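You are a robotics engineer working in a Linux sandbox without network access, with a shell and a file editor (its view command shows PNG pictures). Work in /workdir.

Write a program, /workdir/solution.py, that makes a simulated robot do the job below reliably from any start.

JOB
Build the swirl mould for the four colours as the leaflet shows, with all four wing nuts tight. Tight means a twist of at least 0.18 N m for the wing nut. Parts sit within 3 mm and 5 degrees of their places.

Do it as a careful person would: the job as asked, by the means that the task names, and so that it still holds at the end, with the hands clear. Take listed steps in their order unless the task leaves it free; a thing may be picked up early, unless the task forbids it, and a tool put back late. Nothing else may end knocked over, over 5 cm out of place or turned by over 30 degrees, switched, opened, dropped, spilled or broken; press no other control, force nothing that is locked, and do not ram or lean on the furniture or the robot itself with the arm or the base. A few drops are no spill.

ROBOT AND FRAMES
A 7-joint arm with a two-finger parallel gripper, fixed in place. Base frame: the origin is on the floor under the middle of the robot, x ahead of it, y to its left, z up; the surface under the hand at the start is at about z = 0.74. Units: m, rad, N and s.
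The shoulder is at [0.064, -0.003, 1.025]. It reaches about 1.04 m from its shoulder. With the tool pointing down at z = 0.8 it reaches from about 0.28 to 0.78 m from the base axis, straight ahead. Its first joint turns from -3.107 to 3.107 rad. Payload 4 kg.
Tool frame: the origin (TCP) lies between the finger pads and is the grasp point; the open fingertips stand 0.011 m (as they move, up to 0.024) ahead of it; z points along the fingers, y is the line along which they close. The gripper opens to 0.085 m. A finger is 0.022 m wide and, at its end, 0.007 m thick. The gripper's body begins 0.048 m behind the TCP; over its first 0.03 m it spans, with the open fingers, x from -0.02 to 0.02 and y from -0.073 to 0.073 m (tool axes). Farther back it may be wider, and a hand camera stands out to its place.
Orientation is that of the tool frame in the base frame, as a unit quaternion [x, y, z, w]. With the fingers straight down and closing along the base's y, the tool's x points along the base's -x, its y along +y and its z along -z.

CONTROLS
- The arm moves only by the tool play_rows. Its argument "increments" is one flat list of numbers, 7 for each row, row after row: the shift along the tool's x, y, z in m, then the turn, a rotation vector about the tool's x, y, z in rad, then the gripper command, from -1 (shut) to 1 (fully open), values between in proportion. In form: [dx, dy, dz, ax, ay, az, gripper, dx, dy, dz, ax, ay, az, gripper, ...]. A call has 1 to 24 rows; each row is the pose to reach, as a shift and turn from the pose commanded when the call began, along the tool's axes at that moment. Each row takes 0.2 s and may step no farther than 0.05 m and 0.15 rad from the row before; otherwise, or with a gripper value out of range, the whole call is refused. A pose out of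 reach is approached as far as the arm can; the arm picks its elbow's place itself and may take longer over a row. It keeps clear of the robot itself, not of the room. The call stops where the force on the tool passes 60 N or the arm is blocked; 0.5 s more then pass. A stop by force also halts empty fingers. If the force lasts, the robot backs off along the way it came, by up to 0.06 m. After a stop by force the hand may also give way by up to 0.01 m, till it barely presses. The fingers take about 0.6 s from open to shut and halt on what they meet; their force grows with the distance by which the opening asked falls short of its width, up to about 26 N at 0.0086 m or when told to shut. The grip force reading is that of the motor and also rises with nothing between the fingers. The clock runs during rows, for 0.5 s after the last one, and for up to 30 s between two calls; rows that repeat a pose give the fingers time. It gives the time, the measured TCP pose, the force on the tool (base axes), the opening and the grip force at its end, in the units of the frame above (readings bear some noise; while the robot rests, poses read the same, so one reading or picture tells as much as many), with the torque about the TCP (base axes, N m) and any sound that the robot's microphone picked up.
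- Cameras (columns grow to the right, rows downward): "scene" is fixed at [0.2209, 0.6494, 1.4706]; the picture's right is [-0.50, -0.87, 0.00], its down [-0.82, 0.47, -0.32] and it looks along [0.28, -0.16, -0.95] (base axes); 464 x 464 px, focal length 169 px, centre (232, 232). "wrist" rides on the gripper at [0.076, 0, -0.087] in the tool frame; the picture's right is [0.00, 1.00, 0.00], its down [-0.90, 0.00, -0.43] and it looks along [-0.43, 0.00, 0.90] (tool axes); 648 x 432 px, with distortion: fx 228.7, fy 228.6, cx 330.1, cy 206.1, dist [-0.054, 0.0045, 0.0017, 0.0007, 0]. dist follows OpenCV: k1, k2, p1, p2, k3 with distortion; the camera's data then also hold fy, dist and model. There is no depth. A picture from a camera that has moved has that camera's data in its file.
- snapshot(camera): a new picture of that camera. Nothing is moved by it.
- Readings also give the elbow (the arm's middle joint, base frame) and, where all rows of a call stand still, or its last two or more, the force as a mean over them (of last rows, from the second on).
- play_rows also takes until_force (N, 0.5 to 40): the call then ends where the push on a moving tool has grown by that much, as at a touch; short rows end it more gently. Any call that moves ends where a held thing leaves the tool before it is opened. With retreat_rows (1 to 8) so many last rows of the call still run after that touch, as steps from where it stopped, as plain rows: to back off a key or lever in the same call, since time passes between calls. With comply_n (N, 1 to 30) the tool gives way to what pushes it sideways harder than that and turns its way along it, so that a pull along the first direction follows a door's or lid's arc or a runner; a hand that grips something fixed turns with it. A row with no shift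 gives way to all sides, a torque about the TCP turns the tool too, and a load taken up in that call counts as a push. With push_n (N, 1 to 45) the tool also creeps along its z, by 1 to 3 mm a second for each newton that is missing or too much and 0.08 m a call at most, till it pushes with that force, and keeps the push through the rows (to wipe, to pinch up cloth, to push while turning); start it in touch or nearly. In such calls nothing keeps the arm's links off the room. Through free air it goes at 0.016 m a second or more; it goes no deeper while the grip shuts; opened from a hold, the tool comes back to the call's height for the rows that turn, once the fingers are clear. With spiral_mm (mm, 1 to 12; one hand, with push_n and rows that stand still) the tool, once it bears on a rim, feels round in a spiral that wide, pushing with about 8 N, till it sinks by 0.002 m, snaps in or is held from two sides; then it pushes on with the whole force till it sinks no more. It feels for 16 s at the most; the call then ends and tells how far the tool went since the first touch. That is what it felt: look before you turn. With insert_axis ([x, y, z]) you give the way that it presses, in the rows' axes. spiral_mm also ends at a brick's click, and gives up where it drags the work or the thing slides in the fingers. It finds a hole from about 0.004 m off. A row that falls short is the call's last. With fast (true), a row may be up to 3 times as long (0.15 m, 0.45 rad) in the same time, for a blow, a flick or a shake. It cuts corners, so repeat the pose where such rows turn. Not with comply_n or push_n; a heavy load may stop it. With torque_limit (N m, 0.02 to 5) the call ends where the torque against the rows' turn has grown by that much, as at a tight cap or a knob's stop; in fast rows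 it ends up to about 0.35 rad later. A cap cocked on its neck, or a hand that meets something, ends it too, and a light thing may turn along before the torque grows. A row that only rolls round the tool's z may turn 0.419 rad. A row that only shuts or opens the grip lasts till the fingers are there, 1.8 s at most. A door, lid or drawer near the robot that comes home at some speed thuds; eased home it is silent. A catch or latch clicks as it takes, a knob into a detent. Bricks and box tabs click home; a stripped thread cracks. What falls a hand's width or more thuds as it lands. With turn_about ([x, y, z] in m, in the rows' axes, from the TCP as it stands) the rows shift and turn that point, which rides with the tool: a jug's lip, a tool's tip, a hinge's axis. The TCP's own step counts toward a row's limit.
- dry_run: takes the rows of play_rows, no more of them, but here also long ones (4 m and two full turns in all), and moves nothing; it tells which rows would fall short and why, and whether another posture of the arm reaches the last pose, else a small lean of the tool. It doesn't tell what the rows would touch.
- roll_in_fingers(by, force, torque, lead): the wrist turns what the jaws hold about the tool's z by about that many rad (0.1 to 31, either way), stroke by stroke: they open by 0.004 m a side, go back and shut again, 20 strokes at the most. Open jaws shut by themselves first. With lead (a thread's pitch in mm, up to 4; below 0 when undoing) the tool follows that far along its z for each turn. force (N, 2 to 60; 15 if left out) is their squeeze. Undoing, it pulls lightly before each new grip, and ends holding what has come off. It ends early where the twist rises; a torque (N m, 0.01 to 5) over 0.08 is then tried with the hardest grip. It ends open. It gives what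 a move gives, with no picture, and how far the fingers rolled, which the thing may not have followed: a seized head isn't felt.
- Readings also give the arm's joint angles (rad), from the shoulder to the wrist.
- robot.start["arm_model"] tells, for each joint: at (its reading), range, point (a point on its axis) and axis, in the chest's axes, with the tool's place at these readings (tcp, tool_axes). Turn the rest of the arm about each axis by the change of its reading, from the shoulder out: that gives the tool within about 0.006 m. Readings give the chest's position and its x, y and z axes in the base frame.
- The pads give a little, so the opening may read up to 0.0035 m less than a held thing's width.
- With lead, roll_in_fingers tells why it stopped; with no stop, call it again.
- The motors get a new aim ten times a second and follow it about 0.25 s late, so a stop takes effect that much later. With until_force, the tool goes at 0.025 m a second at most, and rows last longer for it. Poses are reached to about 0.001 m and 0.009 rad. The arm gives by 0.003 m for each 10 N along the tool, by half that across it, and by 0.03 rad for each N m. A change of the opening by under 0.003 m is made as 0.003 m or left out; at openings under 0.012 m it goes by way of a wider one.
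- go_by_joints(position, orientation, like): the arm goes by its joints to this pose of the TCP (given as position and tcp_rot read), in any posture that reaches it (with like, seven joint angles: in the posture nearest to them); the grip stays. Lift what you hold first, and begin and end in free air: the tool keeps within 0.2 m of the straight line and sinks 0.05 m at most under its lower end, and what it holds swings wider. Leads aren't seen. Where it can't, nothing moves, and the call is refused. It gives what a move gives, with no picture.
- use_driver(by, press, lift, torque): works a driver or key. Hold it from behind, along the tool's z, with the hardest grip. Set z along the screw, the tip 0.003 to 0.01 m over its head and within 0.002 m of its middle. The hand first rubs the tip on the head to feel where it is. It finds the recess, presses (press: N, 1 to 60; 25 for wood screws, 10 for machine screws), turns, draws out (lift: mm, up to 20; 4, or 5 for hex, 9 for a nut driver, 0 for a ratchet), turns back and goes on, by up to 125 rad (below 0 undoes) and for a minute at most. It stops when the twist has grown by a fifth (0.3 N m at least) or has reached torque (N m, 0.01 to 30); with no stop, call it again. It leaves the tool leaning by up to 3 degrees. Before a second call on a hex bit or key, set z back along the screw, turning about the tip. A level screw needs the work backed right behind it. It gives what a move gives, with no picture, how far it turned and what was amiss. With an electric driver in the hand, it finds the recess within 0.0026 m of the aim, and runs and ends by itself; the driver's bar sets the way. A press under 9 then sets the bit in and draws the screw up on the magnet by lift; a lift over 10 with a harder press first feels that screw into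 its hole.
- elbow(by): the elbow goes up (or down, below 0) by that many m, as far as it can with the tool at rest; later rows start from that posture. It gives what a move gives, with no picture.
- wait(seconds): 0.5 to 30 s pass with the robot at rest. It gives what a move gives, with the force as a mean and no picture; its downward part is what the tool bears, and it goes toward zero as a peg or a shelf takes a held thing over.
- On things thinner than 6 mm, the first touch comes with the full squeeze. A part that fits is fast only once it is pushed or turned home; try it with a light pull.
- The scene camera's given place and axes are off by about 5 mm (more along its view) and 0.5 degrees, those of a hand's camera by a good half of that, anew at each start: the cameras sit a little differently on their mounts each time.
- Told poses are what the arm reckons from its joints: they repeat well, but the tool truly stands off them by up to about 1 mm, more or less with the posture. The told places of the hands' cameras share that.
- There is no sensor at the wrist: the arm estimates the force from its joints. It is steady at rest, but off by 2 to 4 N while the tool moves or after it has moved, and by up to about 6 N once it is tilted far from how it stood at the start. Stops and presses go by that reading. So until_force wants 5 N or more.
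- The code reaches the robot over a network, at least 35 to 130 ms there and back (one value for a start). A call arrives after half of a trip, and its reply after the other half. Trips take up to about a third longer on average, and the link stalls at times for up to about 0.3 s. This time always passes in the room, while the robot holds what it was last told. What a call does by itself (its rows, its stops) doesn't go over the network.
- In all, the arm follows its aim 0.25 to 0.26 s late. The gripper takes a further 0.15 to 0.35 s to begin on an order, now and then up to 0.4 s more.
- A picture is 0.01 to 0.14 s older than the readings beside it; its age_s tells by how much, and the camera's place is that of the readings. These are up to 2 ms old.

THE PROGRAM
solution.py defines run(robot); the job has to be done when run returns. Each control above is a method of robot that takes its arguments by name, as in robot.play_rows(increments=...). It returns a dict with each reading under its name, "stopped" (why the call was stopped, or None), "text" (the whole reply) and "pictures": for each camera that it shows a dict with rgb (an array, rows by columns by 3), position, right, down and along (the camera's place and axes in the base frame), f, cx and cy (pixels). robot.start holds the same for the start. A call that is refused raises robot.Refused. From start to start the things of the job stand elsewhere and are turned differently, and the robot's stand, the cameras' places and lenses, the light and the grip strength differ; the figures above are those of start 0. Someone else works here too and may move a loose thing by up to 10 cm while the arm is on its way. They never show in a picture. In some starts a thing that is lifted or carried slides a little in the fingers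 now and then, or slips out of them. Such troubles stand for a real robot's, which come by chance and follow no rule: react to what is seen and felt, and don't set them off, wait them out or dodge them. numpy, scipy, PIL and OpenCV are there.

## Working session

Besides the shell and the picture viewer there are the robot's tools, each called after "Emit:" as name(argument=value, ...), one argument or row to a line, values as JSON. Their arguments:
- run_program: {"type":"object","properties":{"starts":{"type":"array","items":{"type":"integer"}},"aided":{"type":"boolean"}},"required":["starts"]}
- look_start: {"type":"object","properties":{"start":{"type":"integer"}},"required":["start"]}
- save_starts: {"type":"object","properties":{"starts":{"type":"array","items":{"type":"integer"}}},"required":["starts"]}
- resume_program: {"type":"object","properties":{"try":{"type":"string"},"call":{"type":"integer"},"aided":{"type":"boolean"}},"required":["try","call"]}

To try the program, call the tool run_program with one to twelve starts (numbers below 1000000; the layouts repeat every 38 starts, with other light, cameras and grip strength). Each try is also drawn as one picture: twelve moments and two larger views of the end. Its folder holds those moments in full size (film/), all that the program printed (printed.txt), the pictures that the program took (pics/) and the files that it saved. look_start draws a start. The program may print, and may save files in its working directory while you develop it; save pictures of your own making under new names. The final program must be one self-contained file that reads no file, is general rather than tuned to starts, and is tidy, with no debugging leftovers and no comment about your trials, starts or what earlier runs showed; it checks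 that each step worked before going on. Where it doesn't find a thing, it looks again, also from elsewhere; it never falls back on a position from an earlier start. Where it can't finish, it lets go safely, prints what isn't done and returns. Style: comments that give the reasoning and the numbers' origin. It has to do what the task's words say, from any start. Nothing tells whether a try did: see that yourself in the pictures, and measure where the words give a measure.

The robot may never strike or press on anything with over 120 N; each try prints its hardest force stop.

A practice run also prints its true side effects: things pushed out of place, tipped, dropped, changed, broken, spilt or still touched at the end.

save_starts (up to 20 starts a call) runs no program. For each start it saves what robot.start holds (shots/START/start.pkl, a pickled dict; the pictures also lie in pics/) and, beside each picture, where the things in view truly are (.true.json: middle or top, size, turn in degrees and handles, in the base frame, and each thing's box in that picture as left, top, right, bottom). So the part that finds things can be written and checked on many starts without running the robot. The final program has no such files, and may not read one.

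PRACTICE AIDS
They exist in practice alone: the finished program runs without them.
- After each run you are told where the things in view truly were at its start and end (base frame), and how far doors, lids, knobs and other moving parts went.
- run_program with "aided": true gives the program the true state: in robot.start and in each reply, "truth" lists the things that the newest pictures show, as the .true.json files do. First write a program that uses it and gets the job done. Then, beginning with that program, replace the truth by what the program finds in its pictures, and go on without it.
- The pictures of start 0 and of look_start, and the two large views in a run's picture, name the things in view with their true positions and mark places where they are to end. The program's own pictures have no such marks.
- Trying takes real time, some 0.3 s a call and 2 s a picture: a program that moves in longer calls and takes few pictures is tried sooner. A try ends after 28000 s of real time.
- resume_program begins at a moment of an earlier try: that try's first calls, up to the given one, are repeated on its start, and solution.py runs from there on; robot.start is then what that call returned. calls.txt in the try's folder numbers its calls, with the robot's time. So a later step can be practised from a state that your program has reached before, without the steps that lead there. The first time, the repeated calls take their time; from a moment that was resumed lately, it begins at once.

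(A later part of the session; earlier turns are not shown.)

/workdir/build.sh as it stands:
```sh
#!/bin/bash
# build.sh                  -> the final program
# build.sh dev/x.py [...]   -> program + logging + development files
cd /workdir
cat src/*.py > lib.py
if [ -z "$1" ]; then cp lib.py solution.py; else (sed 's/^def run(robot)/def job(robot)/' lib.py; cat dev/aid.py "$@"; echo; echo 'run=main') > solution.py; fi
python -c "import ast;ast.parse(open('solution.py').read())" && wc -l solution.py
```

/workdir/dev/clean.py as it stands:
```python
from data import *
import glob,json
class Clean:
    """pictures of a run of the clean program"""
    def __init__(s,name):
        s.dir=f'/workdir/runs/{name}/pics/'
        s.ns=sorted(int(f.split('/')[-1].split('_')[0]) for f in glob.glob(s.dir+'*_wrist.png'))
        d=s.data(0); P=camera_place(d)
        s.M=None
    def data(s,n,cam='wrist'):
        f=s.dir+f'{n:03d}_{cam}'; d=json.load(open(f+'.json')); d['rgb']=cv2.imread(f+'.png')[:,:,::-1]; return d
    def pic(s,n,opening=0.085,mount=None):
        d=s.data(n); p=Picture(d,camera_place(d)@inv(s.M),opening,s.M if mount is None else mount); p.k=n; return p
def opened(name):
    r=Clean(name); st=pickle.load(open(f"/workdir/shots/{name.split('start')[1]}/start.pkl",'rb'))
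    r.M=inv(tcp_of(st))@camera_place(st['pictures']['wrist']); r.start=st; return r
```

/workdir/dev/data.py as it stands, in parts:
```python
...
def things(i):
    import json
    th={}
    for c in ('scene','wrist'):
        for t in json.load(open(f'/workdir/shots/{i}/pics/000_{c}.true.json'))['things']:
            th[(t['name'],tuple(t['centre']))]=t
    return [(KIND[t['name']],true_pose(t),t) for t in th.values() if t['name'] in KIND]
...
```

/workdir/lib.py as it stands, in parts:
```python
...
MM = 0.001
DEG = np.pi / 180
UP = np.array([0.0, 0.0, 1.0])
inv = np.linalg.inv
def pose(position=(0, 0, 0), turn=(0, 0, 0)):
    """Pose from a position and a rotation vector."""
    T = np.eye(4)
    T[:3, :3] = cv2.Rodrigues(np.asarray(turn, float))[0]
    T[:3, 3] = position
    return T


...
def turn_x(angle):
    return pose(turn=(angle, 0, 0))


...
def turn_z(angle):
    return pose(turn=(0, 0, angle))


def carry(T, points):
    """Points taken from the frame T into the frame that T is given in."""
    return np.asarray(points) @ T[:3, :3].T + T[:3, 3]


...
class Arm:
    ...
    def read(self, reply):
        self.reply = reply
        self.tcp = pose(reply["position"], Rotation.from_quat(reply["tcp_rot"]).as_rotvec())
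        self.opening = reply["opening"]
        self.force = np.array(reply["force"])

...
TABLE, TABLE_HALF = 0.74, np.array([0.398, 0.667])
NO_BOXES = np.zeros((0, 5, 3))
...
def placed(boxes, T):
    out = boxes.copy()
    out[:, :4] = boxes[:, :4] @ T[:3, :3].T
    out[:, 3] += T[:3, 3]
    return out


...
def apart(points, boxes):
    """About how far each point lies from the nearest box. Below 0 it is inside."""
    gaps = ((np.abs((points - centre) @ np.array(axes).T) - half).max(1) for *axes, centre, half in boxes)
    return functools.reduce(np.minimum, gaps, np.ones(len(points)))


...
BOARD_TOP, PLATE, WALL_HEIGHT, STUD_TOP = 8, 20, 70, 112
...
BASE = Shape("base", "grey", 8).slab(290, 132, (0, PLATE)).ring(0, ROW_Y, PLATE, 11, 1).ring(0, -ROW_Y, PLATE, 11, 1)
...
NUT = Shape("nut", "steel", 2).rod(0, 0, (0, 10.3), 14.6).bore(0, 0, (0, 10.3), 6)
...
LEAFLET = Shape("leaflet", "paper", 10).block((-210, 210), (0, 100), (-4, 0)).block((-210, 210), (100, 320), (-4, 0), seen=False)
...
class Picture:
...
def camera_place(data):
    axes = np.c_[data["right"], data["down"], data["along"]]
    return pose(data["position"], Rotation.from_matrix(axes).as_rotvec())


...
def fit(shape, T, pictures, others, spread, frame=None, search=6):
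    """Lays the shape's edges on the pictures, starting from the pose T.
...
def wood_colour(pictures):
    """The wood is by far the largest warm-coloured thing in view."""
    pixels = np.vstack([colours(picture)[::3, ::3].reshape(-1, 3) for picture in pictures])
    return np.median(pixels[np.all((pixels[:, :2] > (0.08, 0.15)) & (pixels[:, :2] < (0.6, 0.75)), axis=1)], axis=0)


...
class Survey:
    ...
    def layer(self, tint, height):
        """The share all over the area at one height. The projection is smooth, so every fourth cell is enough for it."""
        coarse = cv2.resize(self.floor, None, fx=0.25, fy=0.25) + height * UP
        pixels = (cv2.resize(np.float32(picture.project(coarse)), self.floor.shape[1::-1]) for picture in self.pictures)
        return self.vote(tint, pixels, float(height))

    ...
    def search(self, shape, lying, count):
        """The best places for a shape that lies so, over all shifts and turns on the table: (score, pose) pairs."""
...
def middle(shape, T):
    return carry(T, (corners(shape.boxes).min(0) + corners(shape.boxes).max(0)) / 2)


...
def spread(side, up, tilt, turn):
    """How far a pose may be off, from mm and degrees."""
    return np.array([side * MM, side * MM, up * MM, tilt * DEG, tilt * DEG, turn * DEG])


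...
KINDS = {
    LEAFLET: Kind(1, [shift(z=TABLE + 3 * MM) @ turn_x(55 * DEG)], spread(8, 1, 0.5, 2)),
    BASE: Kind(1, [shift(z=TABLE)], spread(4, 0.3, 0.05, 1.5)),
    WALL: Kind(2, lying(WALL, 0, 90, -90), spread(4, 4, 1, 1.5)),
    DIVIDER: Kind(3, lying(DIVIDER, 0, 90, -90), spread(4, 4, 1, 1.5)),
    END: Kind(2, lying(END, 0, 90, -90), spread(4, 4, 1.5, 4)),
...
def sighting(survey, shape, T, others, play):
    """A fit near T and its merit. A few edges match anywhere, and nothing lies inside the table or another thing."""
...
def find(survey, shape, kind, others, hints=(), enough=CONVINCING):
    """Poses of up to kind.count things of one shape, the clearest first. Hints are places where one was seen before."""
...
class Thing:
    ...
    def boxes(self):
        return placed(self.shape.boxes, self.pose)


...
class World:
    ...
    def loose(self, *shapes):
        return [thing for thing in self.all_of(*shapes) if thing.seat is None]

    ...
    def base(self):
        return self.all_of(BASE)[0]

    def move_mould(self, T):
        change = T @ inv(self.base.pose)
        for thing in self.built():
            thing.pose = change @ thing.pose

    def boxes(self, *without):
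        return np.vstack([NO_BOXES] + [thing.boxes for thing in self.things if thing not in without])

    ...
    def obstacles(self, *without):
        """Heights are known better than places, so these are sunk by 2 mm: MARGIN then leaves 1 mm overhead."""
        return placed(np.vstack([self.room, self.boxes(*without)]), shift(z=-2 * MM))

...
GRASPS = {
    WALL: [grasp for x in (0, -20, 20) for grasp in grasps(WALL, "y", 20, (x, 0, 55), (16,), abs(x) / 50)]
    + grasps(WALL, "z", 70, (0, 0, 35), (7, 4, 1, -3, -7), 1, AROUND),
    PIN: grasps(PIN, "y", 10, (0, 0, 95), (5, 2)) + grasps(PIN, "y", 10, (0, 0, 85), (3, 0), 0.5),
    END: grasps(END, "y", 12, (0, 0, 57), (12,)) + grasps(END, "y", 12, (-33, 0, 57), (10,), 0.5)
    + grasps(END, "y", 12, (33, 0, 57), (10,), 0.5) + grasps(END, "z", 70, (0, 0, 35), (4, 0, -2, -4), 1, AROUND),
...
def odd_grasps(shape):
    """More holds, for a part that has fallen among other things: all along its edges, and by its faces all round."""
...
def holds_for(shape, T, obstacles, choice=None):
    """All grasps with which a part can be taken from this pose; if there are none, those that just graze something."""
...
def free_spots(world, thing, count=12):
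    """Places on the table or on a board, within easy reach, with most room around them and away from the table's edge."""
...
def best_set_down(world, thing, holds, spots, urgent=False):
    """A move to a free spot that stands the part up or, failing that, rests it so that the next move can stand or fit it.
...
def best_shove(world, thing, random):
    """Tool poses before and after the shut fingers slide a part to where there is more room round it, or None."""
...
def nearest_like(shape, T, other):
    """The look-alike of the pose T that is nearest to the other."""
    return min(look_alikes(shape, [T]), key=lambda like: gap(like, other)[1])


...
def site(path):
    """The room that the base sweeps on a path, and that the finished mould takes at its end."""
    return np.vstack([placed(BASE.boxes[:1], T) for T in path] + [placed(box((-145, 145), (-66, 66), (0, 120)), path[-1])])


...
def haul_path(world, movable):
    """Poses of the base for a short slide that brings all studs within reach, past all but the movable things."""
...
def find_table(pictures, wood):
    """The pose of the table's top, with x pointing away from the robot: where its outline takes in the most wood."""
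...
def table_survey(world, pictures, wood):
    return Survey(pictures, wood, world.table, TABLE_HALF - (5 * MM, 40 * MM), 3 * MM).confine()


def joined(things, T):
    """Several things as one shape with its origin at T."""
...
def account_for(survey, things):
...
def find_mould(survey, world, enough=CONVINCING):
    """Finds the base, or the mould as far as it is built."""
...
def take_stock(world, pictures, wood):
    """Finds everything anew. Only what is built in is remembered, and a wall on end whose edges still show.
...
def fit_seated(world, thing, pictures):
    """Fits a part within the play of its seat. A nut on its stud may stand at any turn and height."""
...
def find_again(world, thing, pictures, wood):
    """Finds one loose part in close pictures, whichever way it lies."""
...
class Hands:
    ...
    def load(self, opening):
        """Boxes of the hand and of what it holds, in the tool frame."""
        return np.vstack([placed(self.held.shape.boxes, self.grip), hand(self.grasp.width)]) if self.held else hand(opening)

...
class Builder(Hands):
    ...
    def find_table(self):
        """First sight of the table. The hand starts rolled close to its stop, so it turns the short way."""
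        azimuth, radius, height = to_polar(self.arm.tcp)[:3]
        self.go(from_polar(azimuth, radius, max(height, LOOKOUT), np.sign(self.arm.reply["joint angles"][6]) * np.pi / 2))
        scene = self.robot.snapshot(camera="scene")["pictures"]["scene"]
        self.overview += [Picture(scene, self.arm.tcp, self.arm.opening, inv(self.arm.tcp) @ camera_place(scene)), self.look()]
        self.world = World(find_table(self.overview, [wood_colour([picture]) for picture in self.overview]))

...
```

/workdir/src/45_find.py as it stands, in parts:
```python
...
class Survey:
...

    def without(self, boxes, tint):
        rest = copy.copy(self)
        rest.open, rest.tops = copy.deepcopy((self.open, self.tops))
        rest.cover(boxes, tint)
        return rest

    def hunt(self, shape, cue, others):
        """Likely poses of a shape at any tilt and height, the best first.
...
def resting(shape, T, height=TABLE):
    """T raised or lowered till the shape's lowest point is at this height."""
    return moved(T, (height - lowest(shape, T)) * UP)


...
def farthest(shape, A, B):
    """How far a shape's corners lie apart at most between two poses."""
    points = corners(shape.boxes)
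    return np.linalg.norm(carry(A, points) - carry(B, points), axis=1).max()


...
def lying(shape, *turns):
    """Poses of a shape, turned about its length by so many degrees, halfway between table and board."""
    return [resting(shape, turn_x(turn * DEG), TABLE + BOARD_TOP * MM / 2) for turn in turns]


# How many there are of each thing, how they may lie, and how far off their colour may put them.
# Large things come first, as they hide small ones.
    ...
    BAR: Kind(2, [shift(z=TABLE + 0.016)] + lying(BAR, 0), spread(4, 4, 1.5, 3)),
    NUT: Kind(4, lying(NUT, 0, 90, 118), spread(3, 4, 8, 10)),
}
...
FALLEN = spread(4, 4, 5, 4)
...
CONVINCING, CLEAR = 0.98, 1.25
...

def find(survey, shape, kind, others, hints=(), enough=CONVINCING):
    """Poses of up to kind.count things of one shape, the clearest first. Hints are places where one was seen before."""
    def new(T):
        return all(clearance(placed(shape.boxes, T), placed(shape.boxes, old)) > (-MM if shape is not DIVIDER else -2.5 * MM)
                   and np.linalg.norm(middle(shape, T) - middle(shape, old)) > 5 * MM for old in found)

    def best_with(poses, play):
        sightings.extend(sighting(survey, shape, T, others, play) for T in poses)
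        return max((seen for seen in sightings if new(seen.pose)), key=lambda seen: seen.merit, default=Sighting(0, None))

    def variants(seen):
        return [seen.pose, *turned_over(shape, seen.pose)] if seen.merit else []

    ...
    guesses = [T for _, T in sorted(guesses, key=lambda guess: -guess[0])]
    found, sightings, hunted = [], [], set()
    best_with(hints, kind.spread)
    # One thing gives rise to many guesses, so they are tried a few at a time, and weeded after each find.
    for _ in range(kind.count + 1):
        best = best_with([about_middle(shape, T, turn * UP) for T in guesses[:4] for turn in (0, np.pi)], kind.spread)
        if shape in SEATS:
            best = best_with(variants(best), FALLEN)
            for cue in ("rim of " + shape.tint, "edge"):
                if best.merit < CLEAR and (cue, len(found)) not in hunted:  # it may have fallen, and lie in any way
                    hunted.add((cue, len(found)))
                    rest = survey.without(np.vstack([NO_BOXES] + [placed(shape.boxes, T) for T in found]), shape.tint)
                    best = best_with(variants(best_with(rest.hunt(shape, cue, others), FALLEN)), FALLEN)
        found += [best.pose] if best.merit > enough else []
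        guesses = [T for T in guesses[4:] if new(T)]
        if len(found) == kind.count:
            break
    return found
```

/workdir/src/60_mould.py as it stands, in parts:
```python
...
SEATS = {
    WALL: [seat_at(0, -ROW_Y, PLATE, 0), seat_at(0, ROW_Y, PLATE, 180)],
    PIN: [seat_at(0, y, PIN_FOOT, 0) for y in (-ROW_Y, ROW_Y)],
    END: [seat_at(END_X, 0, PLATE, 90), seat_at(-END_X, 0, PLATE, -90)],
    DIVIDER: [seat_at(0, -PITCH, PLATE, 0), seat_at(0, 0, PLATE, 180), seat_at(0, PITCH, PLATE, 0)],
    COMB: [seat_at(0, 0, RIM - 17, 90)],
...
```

View /tmp/a.png

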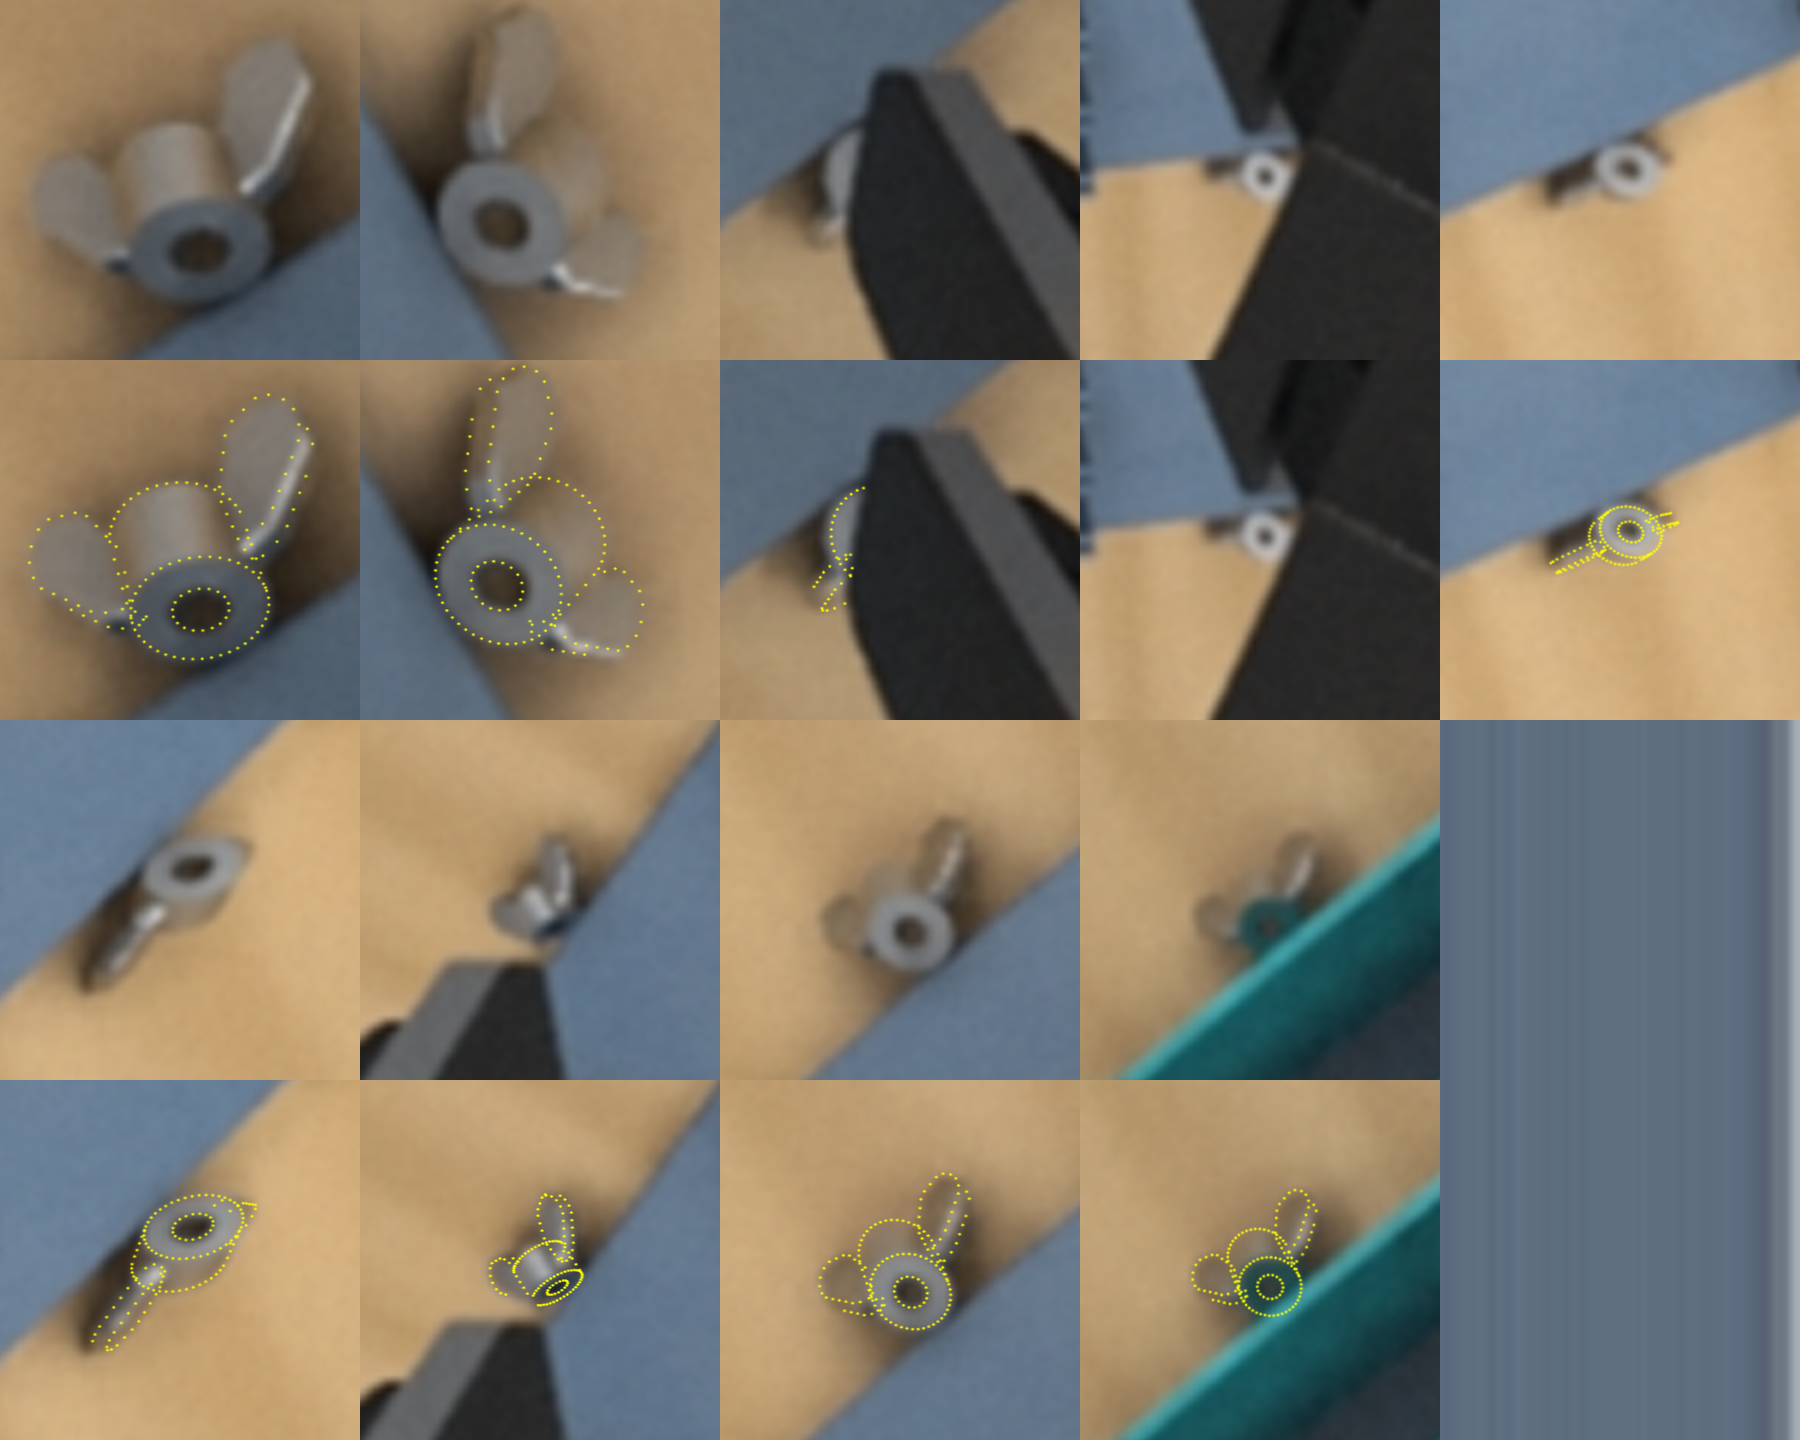

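```bash
cd /workdir/dev; sed -n 1,50p ../src/60_mould.py; cat > w145.py <<'E'
from clean import *
import time,os
r=opened('040_start145'); M=pickle.load(open('/tmp/M145.pkl','rb'))
P=lambda a,b:[r.pic(n,mount=M) for n in r.ns if a<=n<=b]
first=P(5,40); wood=wood_colour(first)
p3=r.pic(3); sc=r.data(2,'scene')
if os.path.exists('/tmp/tab145.pkl'): table=pickle.load(open('/tmp/tab145.pkl','rb'))
else:
    ov=[Picture(sc,p3.tool,0.085,inv(p3.tool)@camera_place(sc)),p3]
    table=find_table(ov+first,[wood_colour([p]) for p in ov]+[wood]*len(first)); pickle.dump(table,open('/tmp/tab145.pkl','wb'))
def world(pics):
    w=World(table); B=pose((0.474,0.355,TABLE),72*DEG*UP)
    best=None
    for B in (B,B@turn_z(np.pi)):
        th=[Thing(BASE,B,np.eye(4))]+[Thing(s,B@seat,seat) for s in SEATS for seat in SEATS[s] if s is not NUT]
        f=fit(joined(th,B),B,pics,NO_BOXES,spread(2,0.4,0.05,1))
        if not best or f.support>best[0].support: best=f,th
    w.things=best[1]; w.move_mould(best[0].pose)
    nuts=[]
    for seat in SEATS[NUT]:
        t=Thing(NUT,w.base.pose@seat,seat); f=fit_seated(w,t,pics); t.pose=f.pose; nuts.append((f.support,t))
    nuts.sort(key=lambda x:-x[0]); print('mould',best[0][1:],[round(s,2) for s,_ in nuts])
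    w.things+=[t for _,t in nuts[:3]]
    return w
E
cat > t_145d.py <<'E'
from w145 import *
print([n for n in r.ns if n>980])
for a,b in ((994,1022),(1033,1059)):
    pics=P(a,b); w=world(pics)
    sv=table_survey(w,pics,wood)
    f=find(sv,LEAFLET,KINDS[LEAFLET],w.boxes()); w.things.append(Thing(LEAFLET,f[0])); account_for(sv,w.things)
    g=sorted([(s,k,T) for k,L in enumerate(KINDS[NUT].poses) for s,T in sv.search(NUT,L,6)],key=lambda x:-x[0])
    for s,k,T in g: print(round(s,2),k,middle(NUT,T),round(sighting(sv,NUT,T,w.boxes(),KINDS[NUT].spread).merit,2))
    t=time.time(); print('true',sighting(sv,NUT,pickle.load(open('/tmp/T145.pkl','rb')),w.boxes(),KINDS[NUT].spread).merit,time.time()-t)
    t=time.time(); f=find(sv,NUT,KINDS[NUT]._replace(count=1),w.boxes()); print([(middle(NUT,T),sighting(sv,NUT,T,w.boxes(),KINDS[NUT].spread).merit) for T in f],time.time()-t)
E
OMP_NUM_THREADS=1 python t_145d.py
```

```text
# ---------------------------------------------------------------------------
# The mould: where each part belongs, in the base's frame.
# ---------------------------------------------------------------------------

RIM = PLATE + WALL_HEIGHT  # the top of walls, ends and dividers
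PIN_FOOT = 8


def seat_at(x, y, z, yaw):
    return pose(np.array([x, y, z]) * MM, (0, 0, yaw * DEG))


# The leaflet's steps. The +y side of walls and ends, with the grooves, looks inwards. The outer
# dividers have their tabs at one end and the middle one at the other.
SEATS = {
    WALL: [seat_at(0, -ROW_Y, PLATE, 0), seat_at(0, ROW_Y, PLATE, 180)],
    PIN: [seat_at(0, y, PIN_FOOT, 0) for y in (-ROW_Y, ROW_Y)],
    END: [seat_at(END_X, 0, PLATE, 90), seat_at(-END_X, 0, PLATE, -90)],
    DIVIDER: [seat_at(0, -PITCH, PLATE, 0), seat_at(0, 0, PLATE, 180), seat_at(0, PITCH, PLATE, 0)],
    COMB: [seat_at(0, 0, RIM - 17, 90)],
    BAR: [seat_at(x, 0, RIM, 90) for x in (-STUD_X, STUD_X)],
    NUT: [seat_at(x, y, RIM + 8, 0) for x, y in STUDS],
}
# How far above its seat a part first meets what it has to slide over or into.
ENTRY = {WALL: (STUD_TOP - PLATE) * MM, PIN: (RIM - PIN_FOOT) * MM, END: WALL_HEIGHT * MM, DIVIDER: WALL_HEIGHT * MM,
         COMB: (PIN_FOOT + 100 - RIM) * MM, BAR: (STUD_TOP - RIM) * MM, NUT: (STUD_TOP - RIM - 8) * MM}
THREAD = 6 * MM  # a nut slides on till it is this far above the bar
HOVER = 7 * MM  # above the entry, while the part is lined up
# The parts that guide another one in, and how far from its middle they do so.
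GUIDES = {PIN: (WALL, 0), END: (WALL, 46 * MM), DIVIDER: (END, 108 * MM), COMB: (PIN, ROW_Y * MM)}
SCREW_REACH = 0.689  # a nut is looked at and turned with the tool straight down, which reaches this far


def open_seats(world, shape):
    return [seat for seat in SEATS[shape] if not any(thing.seat is seat for thing in world.built())]


def lined_up(world, shape, seat):
    """A seat in the robot's frame, shifted and turned by the play that its guides have taken up."""
    T = world.base.pose @ seat
    if shape not in GUIDES:
        return T
    kind, half = GUIDES[shape]
    offsets = []
    for side in (-1, 1):
        point = carry(T, (side * half, 0, RIM * MM - seat[2, 3]))
        guide = min(world.built(kind), key=lambda thing: np.linalg.norm(thing.pose[:2, 3] - point[:2]))
        drawn = nearest_like(kind, world.base.pose @ guide.seat, guide.pose)
        offsets.append((carry(guide.pose @ inv(drawn), point) - point) @ T[:3, :3])
    (x0, y0, _), (x1, y1, _) = offsets
[982, 984, 987, 989, 994, 996, 998, 1000, 1003, 1007, 1011, 1014, 1016, 1018, 1020, 1022, 1024, 1026, 1028, 1033, 1036, 1038, 1040, 1042, 1044, 1048, 1051, 1053, 1055, 1057, 1059, 1062, 1064, 1066, 1071, 1075, 1078, 1083, 1085, 1087, 1091, 1095, 1099, 1101, 1103, 1106, 1109, 1111, 1113, 1115, 1117, 1119, 1122, 1124, 1126, 1128, 1130, 1133, 1136, 1138, 1140, 1143, 1147, 1150, 1154, 1157, 1161, 1163, 1165, 1168, 1171, 1173, 1175, 1177, 1179, 1181, 1184, 1186, 1188, 1190, 1192, 1194, 1197, 1199, 1201, 1205, 1207, 1210, 1214, 1218, 1222, 1226, 1228, 1230, 1233, 1235, 1237, 1239, 1241, 1243, 1245, 1247, 1249, 1252, 1255, 1257, 1259, 1262, 1264, 1266, 1268, 1270, 1272, 1274, 1277, 1281, 1283, 1286, 1288, 1291, 1293, 1295, 1297, 1299, 1301, 1303, 1305, 1308, 1310, 1312, 1315, 1317, 1320, 1322, 1324, 1326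, 1331, 1335, 1338, 1340, 1342, 1344, 1348, 1350, 1352, 1354, 1356, 1358, 1361, 1363, 1365, 1368, 1370, 1372, 1374, 1376, 1379, 1381, 1384, 1386, 1388, 1390, 1392, 1396, 1398, 1400, 1403, 1407, 1411, 1415, 1417, 1420, 1422, 1425, 1427, 1430, 1432, 1434, 1436, 1438, 1440, 1443, 1445, 1447, 1449, 1451, 1453, 1456, 1459, 1461, 1463, 1465, 1467, 1471, 1473, 1476, 1478, 1480, 1482, 1484, 1486, 1488, 1490, 1492, 1494, 1498, 1501, 1503, 1505, 1507, 1509, 1511, 1513, 1515, 1517, 1519, 1522, 1526, 1528, 1531, 1533, 1536, 1538, 1540, 1542, 1544, 1546, 1548, 1550, 1553, 1556, 1558, 1560, 1562, 1564, 1567, 1569, 1571, 1577, 1580, 1582, 1584, 1586, 1588, 1592, 1595, 1597, 1599, 1601, 1603, 1606, 1608, 1610, 1612, 1614, 1616, 1619, 1621, 1624, 1628, 1631, 1633, 1635, 1637, 1639, 1641, 1645, 1649, 1653, 1655, 1657, 1659, 1661, 1663, 1666, 1668, 1670, 1672, 1674, 1676, 1678, 1681, 1683, 1686, 1688, 1690, 1693, 1696, 1698, 1700, 1702, 1704, 1708, 1710, 1712, 1714, 1716, 1718, 1722, 1725, 1727, 1729, 1731, 1733, 1736, 1738, 1740, 1743, 1745, 1747, 1749, 1751, 1753, 1757, 1759, 1762, 1766, 1770, 1774, 1778, 1780, 1782, 1785, 1787, 1790, 1792, 1794, 1796, 1798, 1800, 1803, 1808, 1811, 1813, 1815, 1817, 1819, 1821, 1823, 1825, 1827, 1829, 1832, 1836, 1838, 1841, 1843, 1845, 1848, 1850, 1852, 1854, 1856, 1858, 1860, 1863, 1865, 1867, 1869, 1871, 1873, 1875, 1877, 1879]
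mould (np.float64(0.6521913147888734), 4997) [np.float64(0.77), np.float64(0.64), np.float64(0.62), np.float64(0.2)]
0.56 0 [0.58  0.061 0.754] 0.7
0.56 0 [0.554 0.698 0.754] 0.6
0.56 2 [0.581 0.729 0.751] 0.64
0.55 2 [0.6   0.757 0.751] 0.67
0.55 2 [0.617 0.782 0.751] 0.61
0.55 0 [0.579 0.736 0.754] 0.72
0.55 0 [0.598 0.764 0.754] 0.69
0.54 0 [0.579 0.062 0.754] 0.7
0.54 1 [0.574 0.72  0.751] 0.72
0.54 0 [0.554 0.695 0.754] 0.67
0.53 2 [0.644 0.784 0.751] 0.86
0.53 1 [0.6   0.759 0.751] 0.62
0.53 1 [0.586 0.738 0.751] 0.7
0.53 1 [0.614 0.778 0.751] 0.74
0.53 2 [0.808 0.017 0.751] 0.72
0.52 2 [0.571 0.712 0.751] 0.62
0.5 1 [0.636 0.782 0.751] 0.6
0.5 1 [0.56  0.705 0.751] 0.64
true 1.0731224828891541 0.02461838722229004
[(array([0.593, 0.755, 0.771]), np.float64(0.9459344792366028))] 6.941141605377197
mould (np.float64(0.6583365127813812), 5242) [np.float64(0.66), np.float64(0.64), np.float64(0.64), np.float64(0.2)]
0.52 2 [0.811 0.023 0.751] 0.82
0.51 1 [0.824 0.047 0.751] 0.68
0.51 0 [0.864 0.099 0.754] 0.81
0.51 0 [0.54  0.096 0.754] 0.7
0.5 2 [0.835 0.048 0.751] 0.73
0.5 0 [0.882 0.115 0.754] 0.54
0.49 2 [0.837 0.212 0.751] 0.75
0.49 2 [0.822 0.226 0.751] 0.73
0.49 0 [0.573 0.717 0.754] 0.75
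0.48 0 [0.86  0.099 0.754] 0.81
0.48 2 [0.805 0.243 0.751] 0.75
0.48 2 [0.744 0.301 0.751] 0.71
0.47 0 [0.726 0.308 0.754] 0.67
0.47 1 [0.58  0.739 0.751] 0.65
0.47 1 [ 0.753 -0.006  0.751] 0.73
0.46 1 [0.854 0.206 0.751] 0.52
0.46 1 [0.788 0.268 0.751] 0.49
0.46 1 [0.771 0.285 0.751] 0.51
true 1.1527508188902713 0.025350093841552734
[] 8.114182949066162
```

```bash
cd /workdir/dev; cat > t_145e.py <<'E'
from w145 import *
T=pickle.load(open('/tmp/T145.pkl','rb'))
rows=[]
for a,b in ((994,1022),(1033,1059)):
    pics=P(a,b); w=world(pics)
    sv=table_survey(w,pics,wood)
    f=find(sv,LEAFLET,KINDS[LEAFLET],w.boxes()); w.things.append(Thing(LEAFLET,f[0])); account_for(sv,w.things)
    ims=[]
    ij=(carry(inv(sv.area),middle(NUT,T))[:2]+sv.half)/sv.cell
    for tint,z in (('steel',14),('something',10),('something',15),('edge',10)):
        L=sv.layer(tint,TABLE+z*MM); im=cv2.cvtColor(cv2.resize((L*255).clip(0,255).astype(np.uint8),None,fx=2,fy=2),cv2.COLOR_GRAY2BGR)
        cv2.circle(im,(int(ij[1]*2),int(ij[0]*2)),20,(0,0,255)); ims.append(im)
    rows.append(np.vstack(ims))
cv2.imwrite('/tmp/a.png',np.hstack(rows))
E
OMP_NUM_THREADS=1 python t_145e.py
```

```text
mould (np.float64(0.6521913147888734), 4997) [np.float64(0.77), np.float64(0.64), np.float64(0.62), np.float64(0.2)]
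mould (np.float64(0.6583365127813812), 5242) [np.float64(0.66), np.float64(0.64), np.float64(0.64), np.float64(0.2)]
```

View /tmp/a.png

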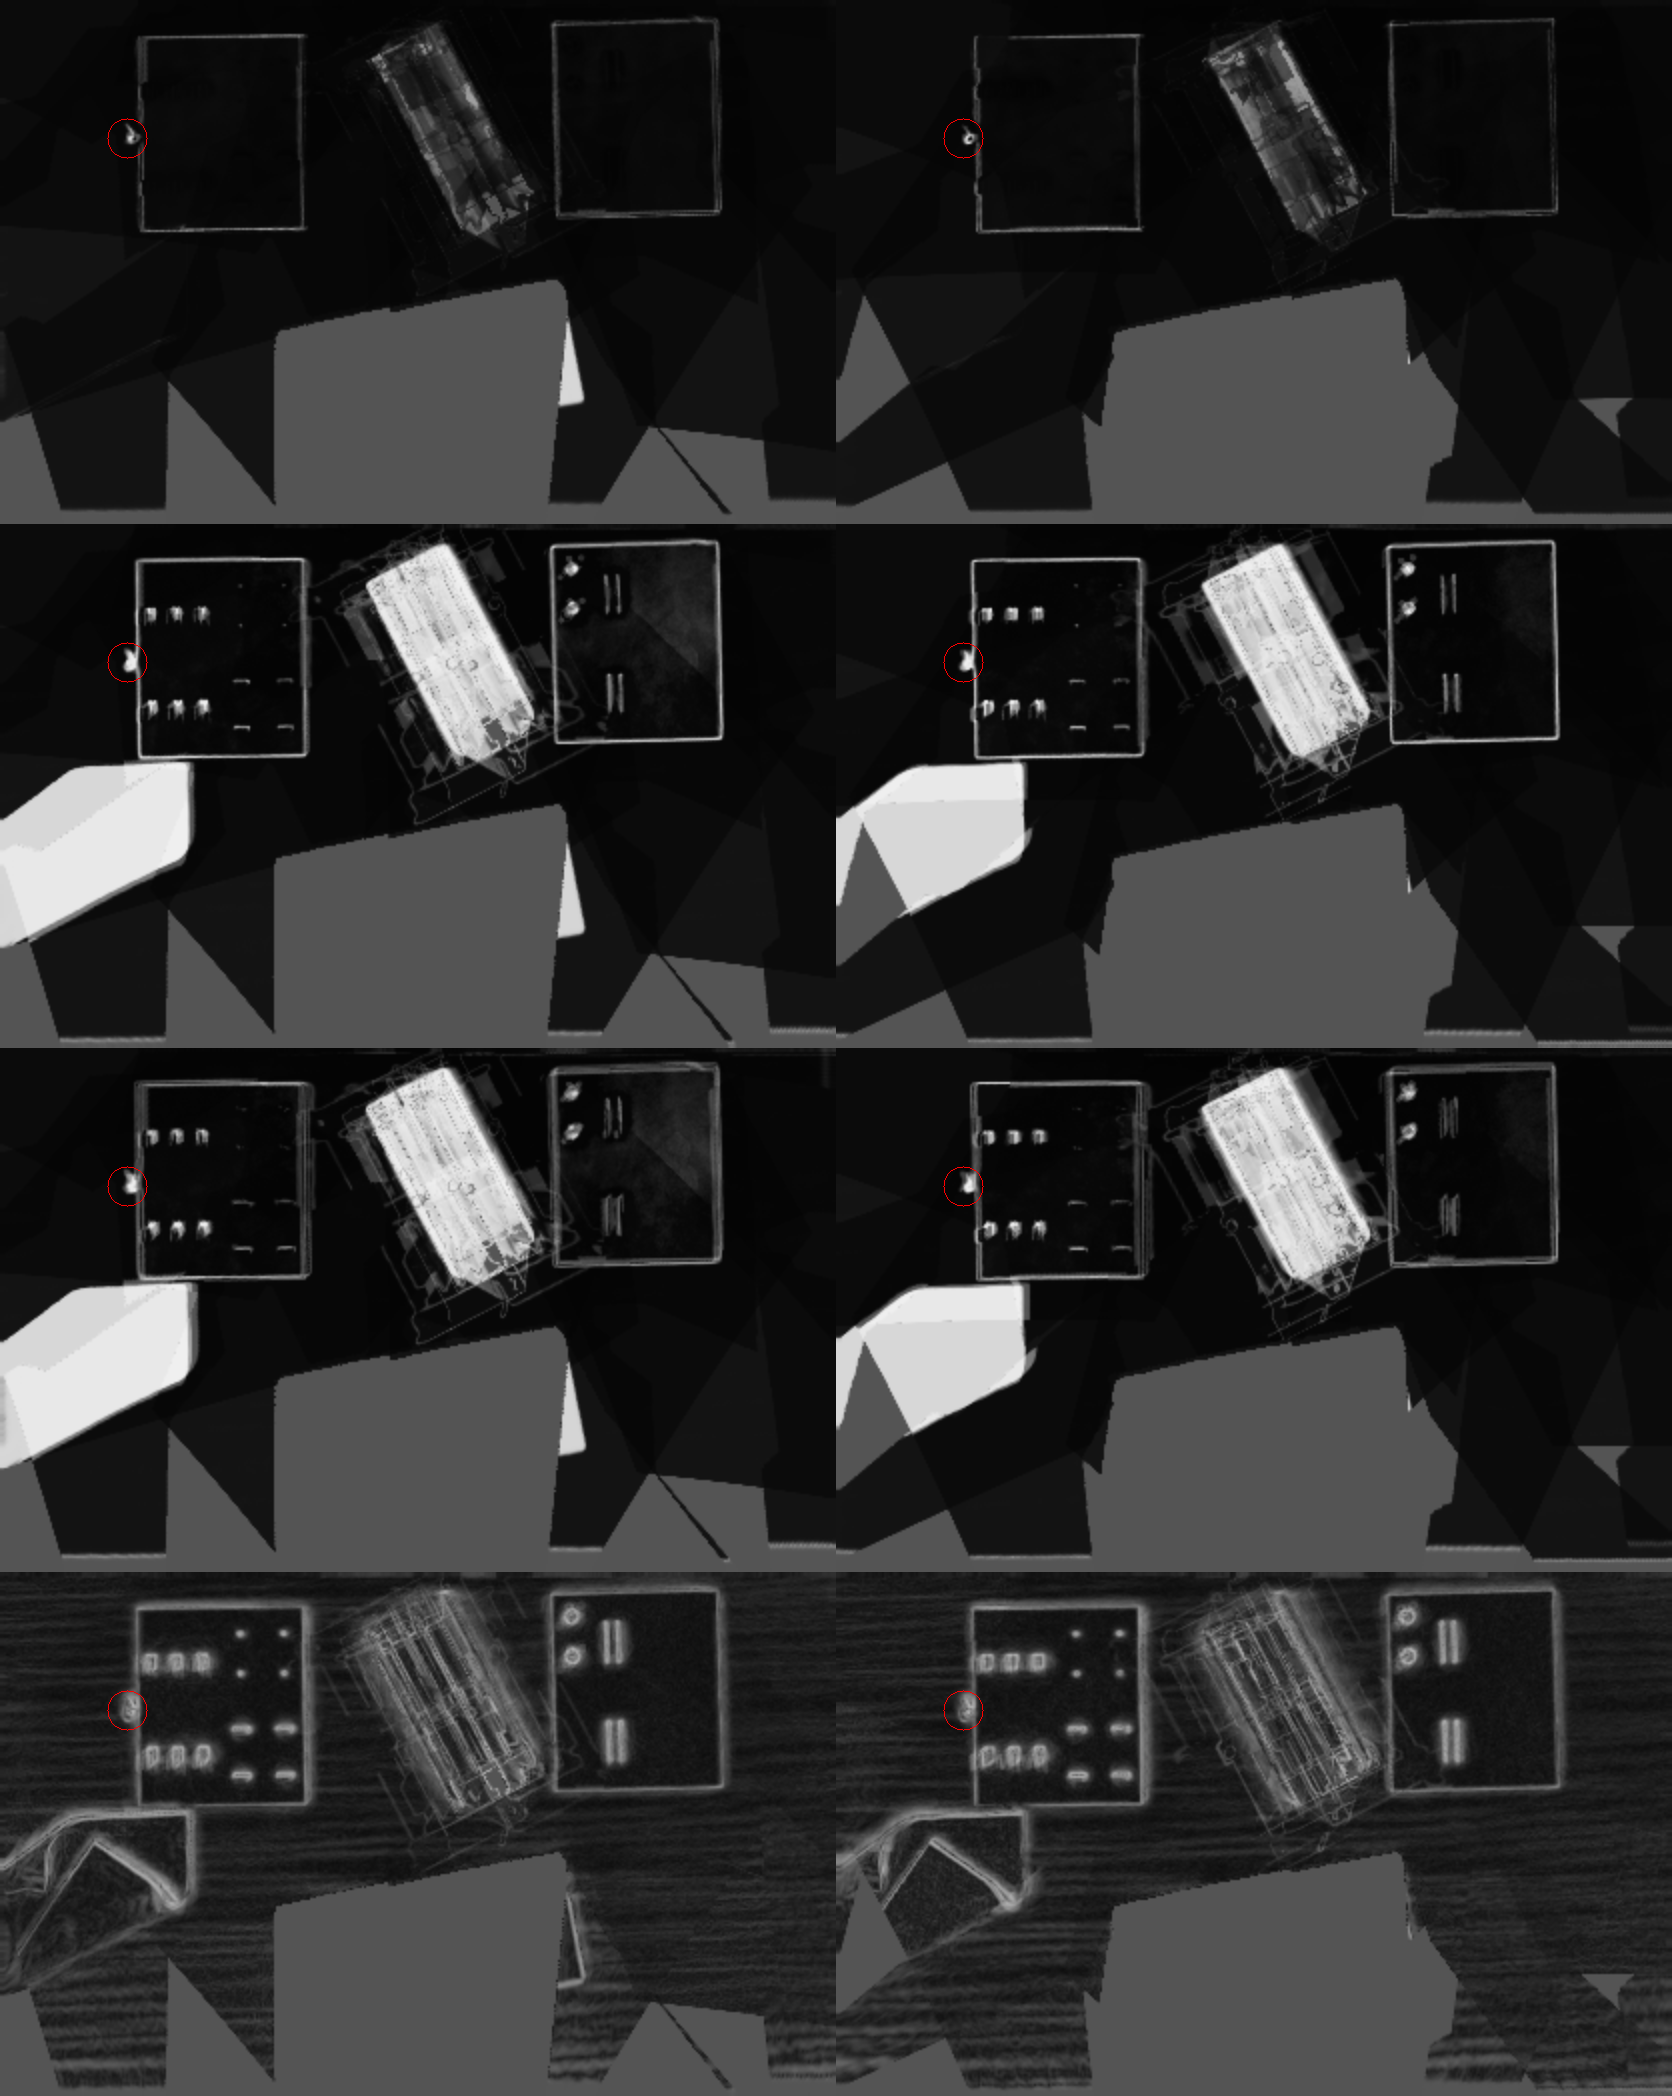

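```bash
cd /workdir; cp -r src /tmp/src_c; python - <<'E'
p='src/45_find.py'; s=open(p).read()
s=s.replace('''    def without(self, boxes, tint):
''','''    def spots(self, tint, height, others, count):
        """The clearest places at one height where a patch of a tint, about 15 mm across, stands out from all round it."""
        layer = self.layer(tint, height)
        patch, around = (cv2.GaussianBlur(layer, (0, 0), width * MM / self.cell) for width in (4, 10))
        stands_out = patch - around
        peaks = (stands_out == ndimage.maximum_filter(stands_out, round(20 * MM / self.cell))) & (stands_out > 0.05)
        places = (self.floor[peaks] + height * UP)[np.argsort(-stands_out[peaks])]
        return places[apart(places, others) > 0][:count]

    def without(self, boxes, tint):
''')
s=s.replace('''def find(survey, shape, kind, others, hints=(), enough=CONVINCING):''','''def hunts(survey, shape, others):
    """Lists of further guesses at a part that may have fallen, and lie in any way."""
    for cue in ("rim of " + shape.tint, "edge"):
        yield survey.hunt(shape, cue, others)
    if shape is NUT:
        # Its wings and sides may mirror the wood. The barrel's end, 12 mm up, then tells its place but not its turn.
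        yield [resting(NUT, pose(spot, yaw * DEG * UP) @ turn_x(tilt * DEG), ground)
               for ground in (TABLE, TABLE + BOARD_TOP * MM) for spot in survey.spots("steel", ground + 12 * MM, others, 3)
               for tilt in NUT_TILTS for yaw in range(0, 360 if tilt else 180, 20)]


def find(survey, shape, kind, others, hints=(), enough=CONVINCING):''')
old=s[s.index('''            for cue in ("rim of " + shape.tint, "edge"):
                if best.merit'''):s.index('''        found += [best.pose] if best.merit > enough''')]
s=s.replace(old,'''            if best.merit < CLEAR and len(found) not in hunted:
                hunted.add(len(found))
                rest = survey.without(np.vstack([NO_BOXES] + [placed(shape.boxes, T) for T in found]), shape.tint)
                for poses in hunts(rest, shape, others):
                    best = best_with(variants(best_with(poses, np.maximum(kind.spread, FALLEN))), FALLEN)
                    if best.merit > CLEAR:
                        break
''')
s=s.replace('''# How many there are of each thing''','''NUT_TILTS = (0, 90, 120)  # upright, on the barrel's side, or on the barrel's rim and both wings
# How many there are of each thing''')
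s=s.replace("lying(NUT, 0, 90, 118)","lying(NUT, *NUT_TILTS)").replace("NUT_TILTS = (0, 90, 120)","NUT_TILTS = (0, 90, 118)")
open(p,'w').write(s)
E
./build.sh; cd dev; cat > t_145f.py <<'E'
from w145 import *
T0=pickle.load(open('/tmp/T145.pkl','rb'))
for a,b in ((5,40),(994,1022),(1033,1059),(1071,1101),(1071,1128)):
    pics=P(a,b)
    if a==5:
        w=World(table); find_mould(table_survey(w,pics,wood),w)
    else: w=world(pics)
    t=time.time(); take_stock(w,pics,wood); print(a,len(pics),round(time.time()-t),'s')
    for n in w.loose(NUT): print('  ',middle(NUT,n.pose),round(np.arccos(n.pose[2,2])/DEG),round(farthest(NUT,nearest_like(NUT,n.pose,T0),T0)/MM,1),flush=True)
    if a==1033:
        n=w.loose(NUT)[0]; t=time.time(); find_again(w,n,P(1062,1066),wood); print('again',middle(NUT,n.pose),round(np.arccos(n.pose[2,2])/DEG),round(farthest(NUT,nearest_like(NUT,n.pose,T0),T0)/MM,1),time.time()-t)
        w.keep_out=site(haul_path(w,[]))
        for ch in (GRASPS[NUT],odd_grasps(NUT)):
            h=holds_for(NUT,n.pose,w.obstacles(n),ch); print('holds',len(h))
            if h: m=best_set_down(w,n,h,free_spots(w,n),False); print(m and (m.cost,m.grasp.width,np.arccos(m.leave.part[2,2])/DEG))
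        print('shove',best_shove(w,n,np.random.default_rng(0)))
E
OMP_NUM_THREADS=1 python t_145f.py
```

```text
2489 solution.py
5 11 65 s
   [0.678 0.329 0.747] 90 357.1
   [0.525 0.111 0.747] 113 329.5
   [0.694 0.093 0.755] 90 153.0
mould (np.float64(0.6521913147888734), 4997) [np.float64(0.77), np.float64(0.64), np.float64(0.62), np.float64(0.2)]
994 12 23 s
   [0.605 0.763 0.765] 156 772.7
mould (np.float64(0.6583365127813812), 5242) [np.float64(0.66), np.float64(0.64), np.float64(0.64), np.float64(0.2)]
1033 12 26 s
   [0.828 0.031 0.748] 127 2.4
again [0.827 0.031 0.748] 127 2.5 4.641652822494507
holds 0
holds 0
shove (array([[ 0.693,  0.675,  0.252,  0.846],
       [ 0.635, -0.737,  0.231,  0.049],
       [ 0.342,  0.   , -0.94 ,  0.776],
       [ 0.   ,  0.   ,  0.   ,  1.   ]]), array([[ 0.693,  0.675,  0.252,  0.804],
       [ 0.635, -0.737,  0.231,  0.01 ],
       [ 0.342,  0.   , -0.94 ,  0.776],
       [ 0.   ,  0.   ,  0.   ,  1.   ]]))
mould (np.float64(0.6662222222222223), 4500) [np.float64(0.61), np.float64(0.58), np.float64(0.57), np.float64(0.21)]
1071 10 21 s
   [0.825 0.03  0.748] 126 4.4
mould (np.float64(0.6539531478770132), 13660) [np.float64(0.64), np.float64(0.61), np.float64(0.58), np.float64(0.19)]
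1071 22 37 s
   [0.828 0.031 0.747] 124 3.3
```

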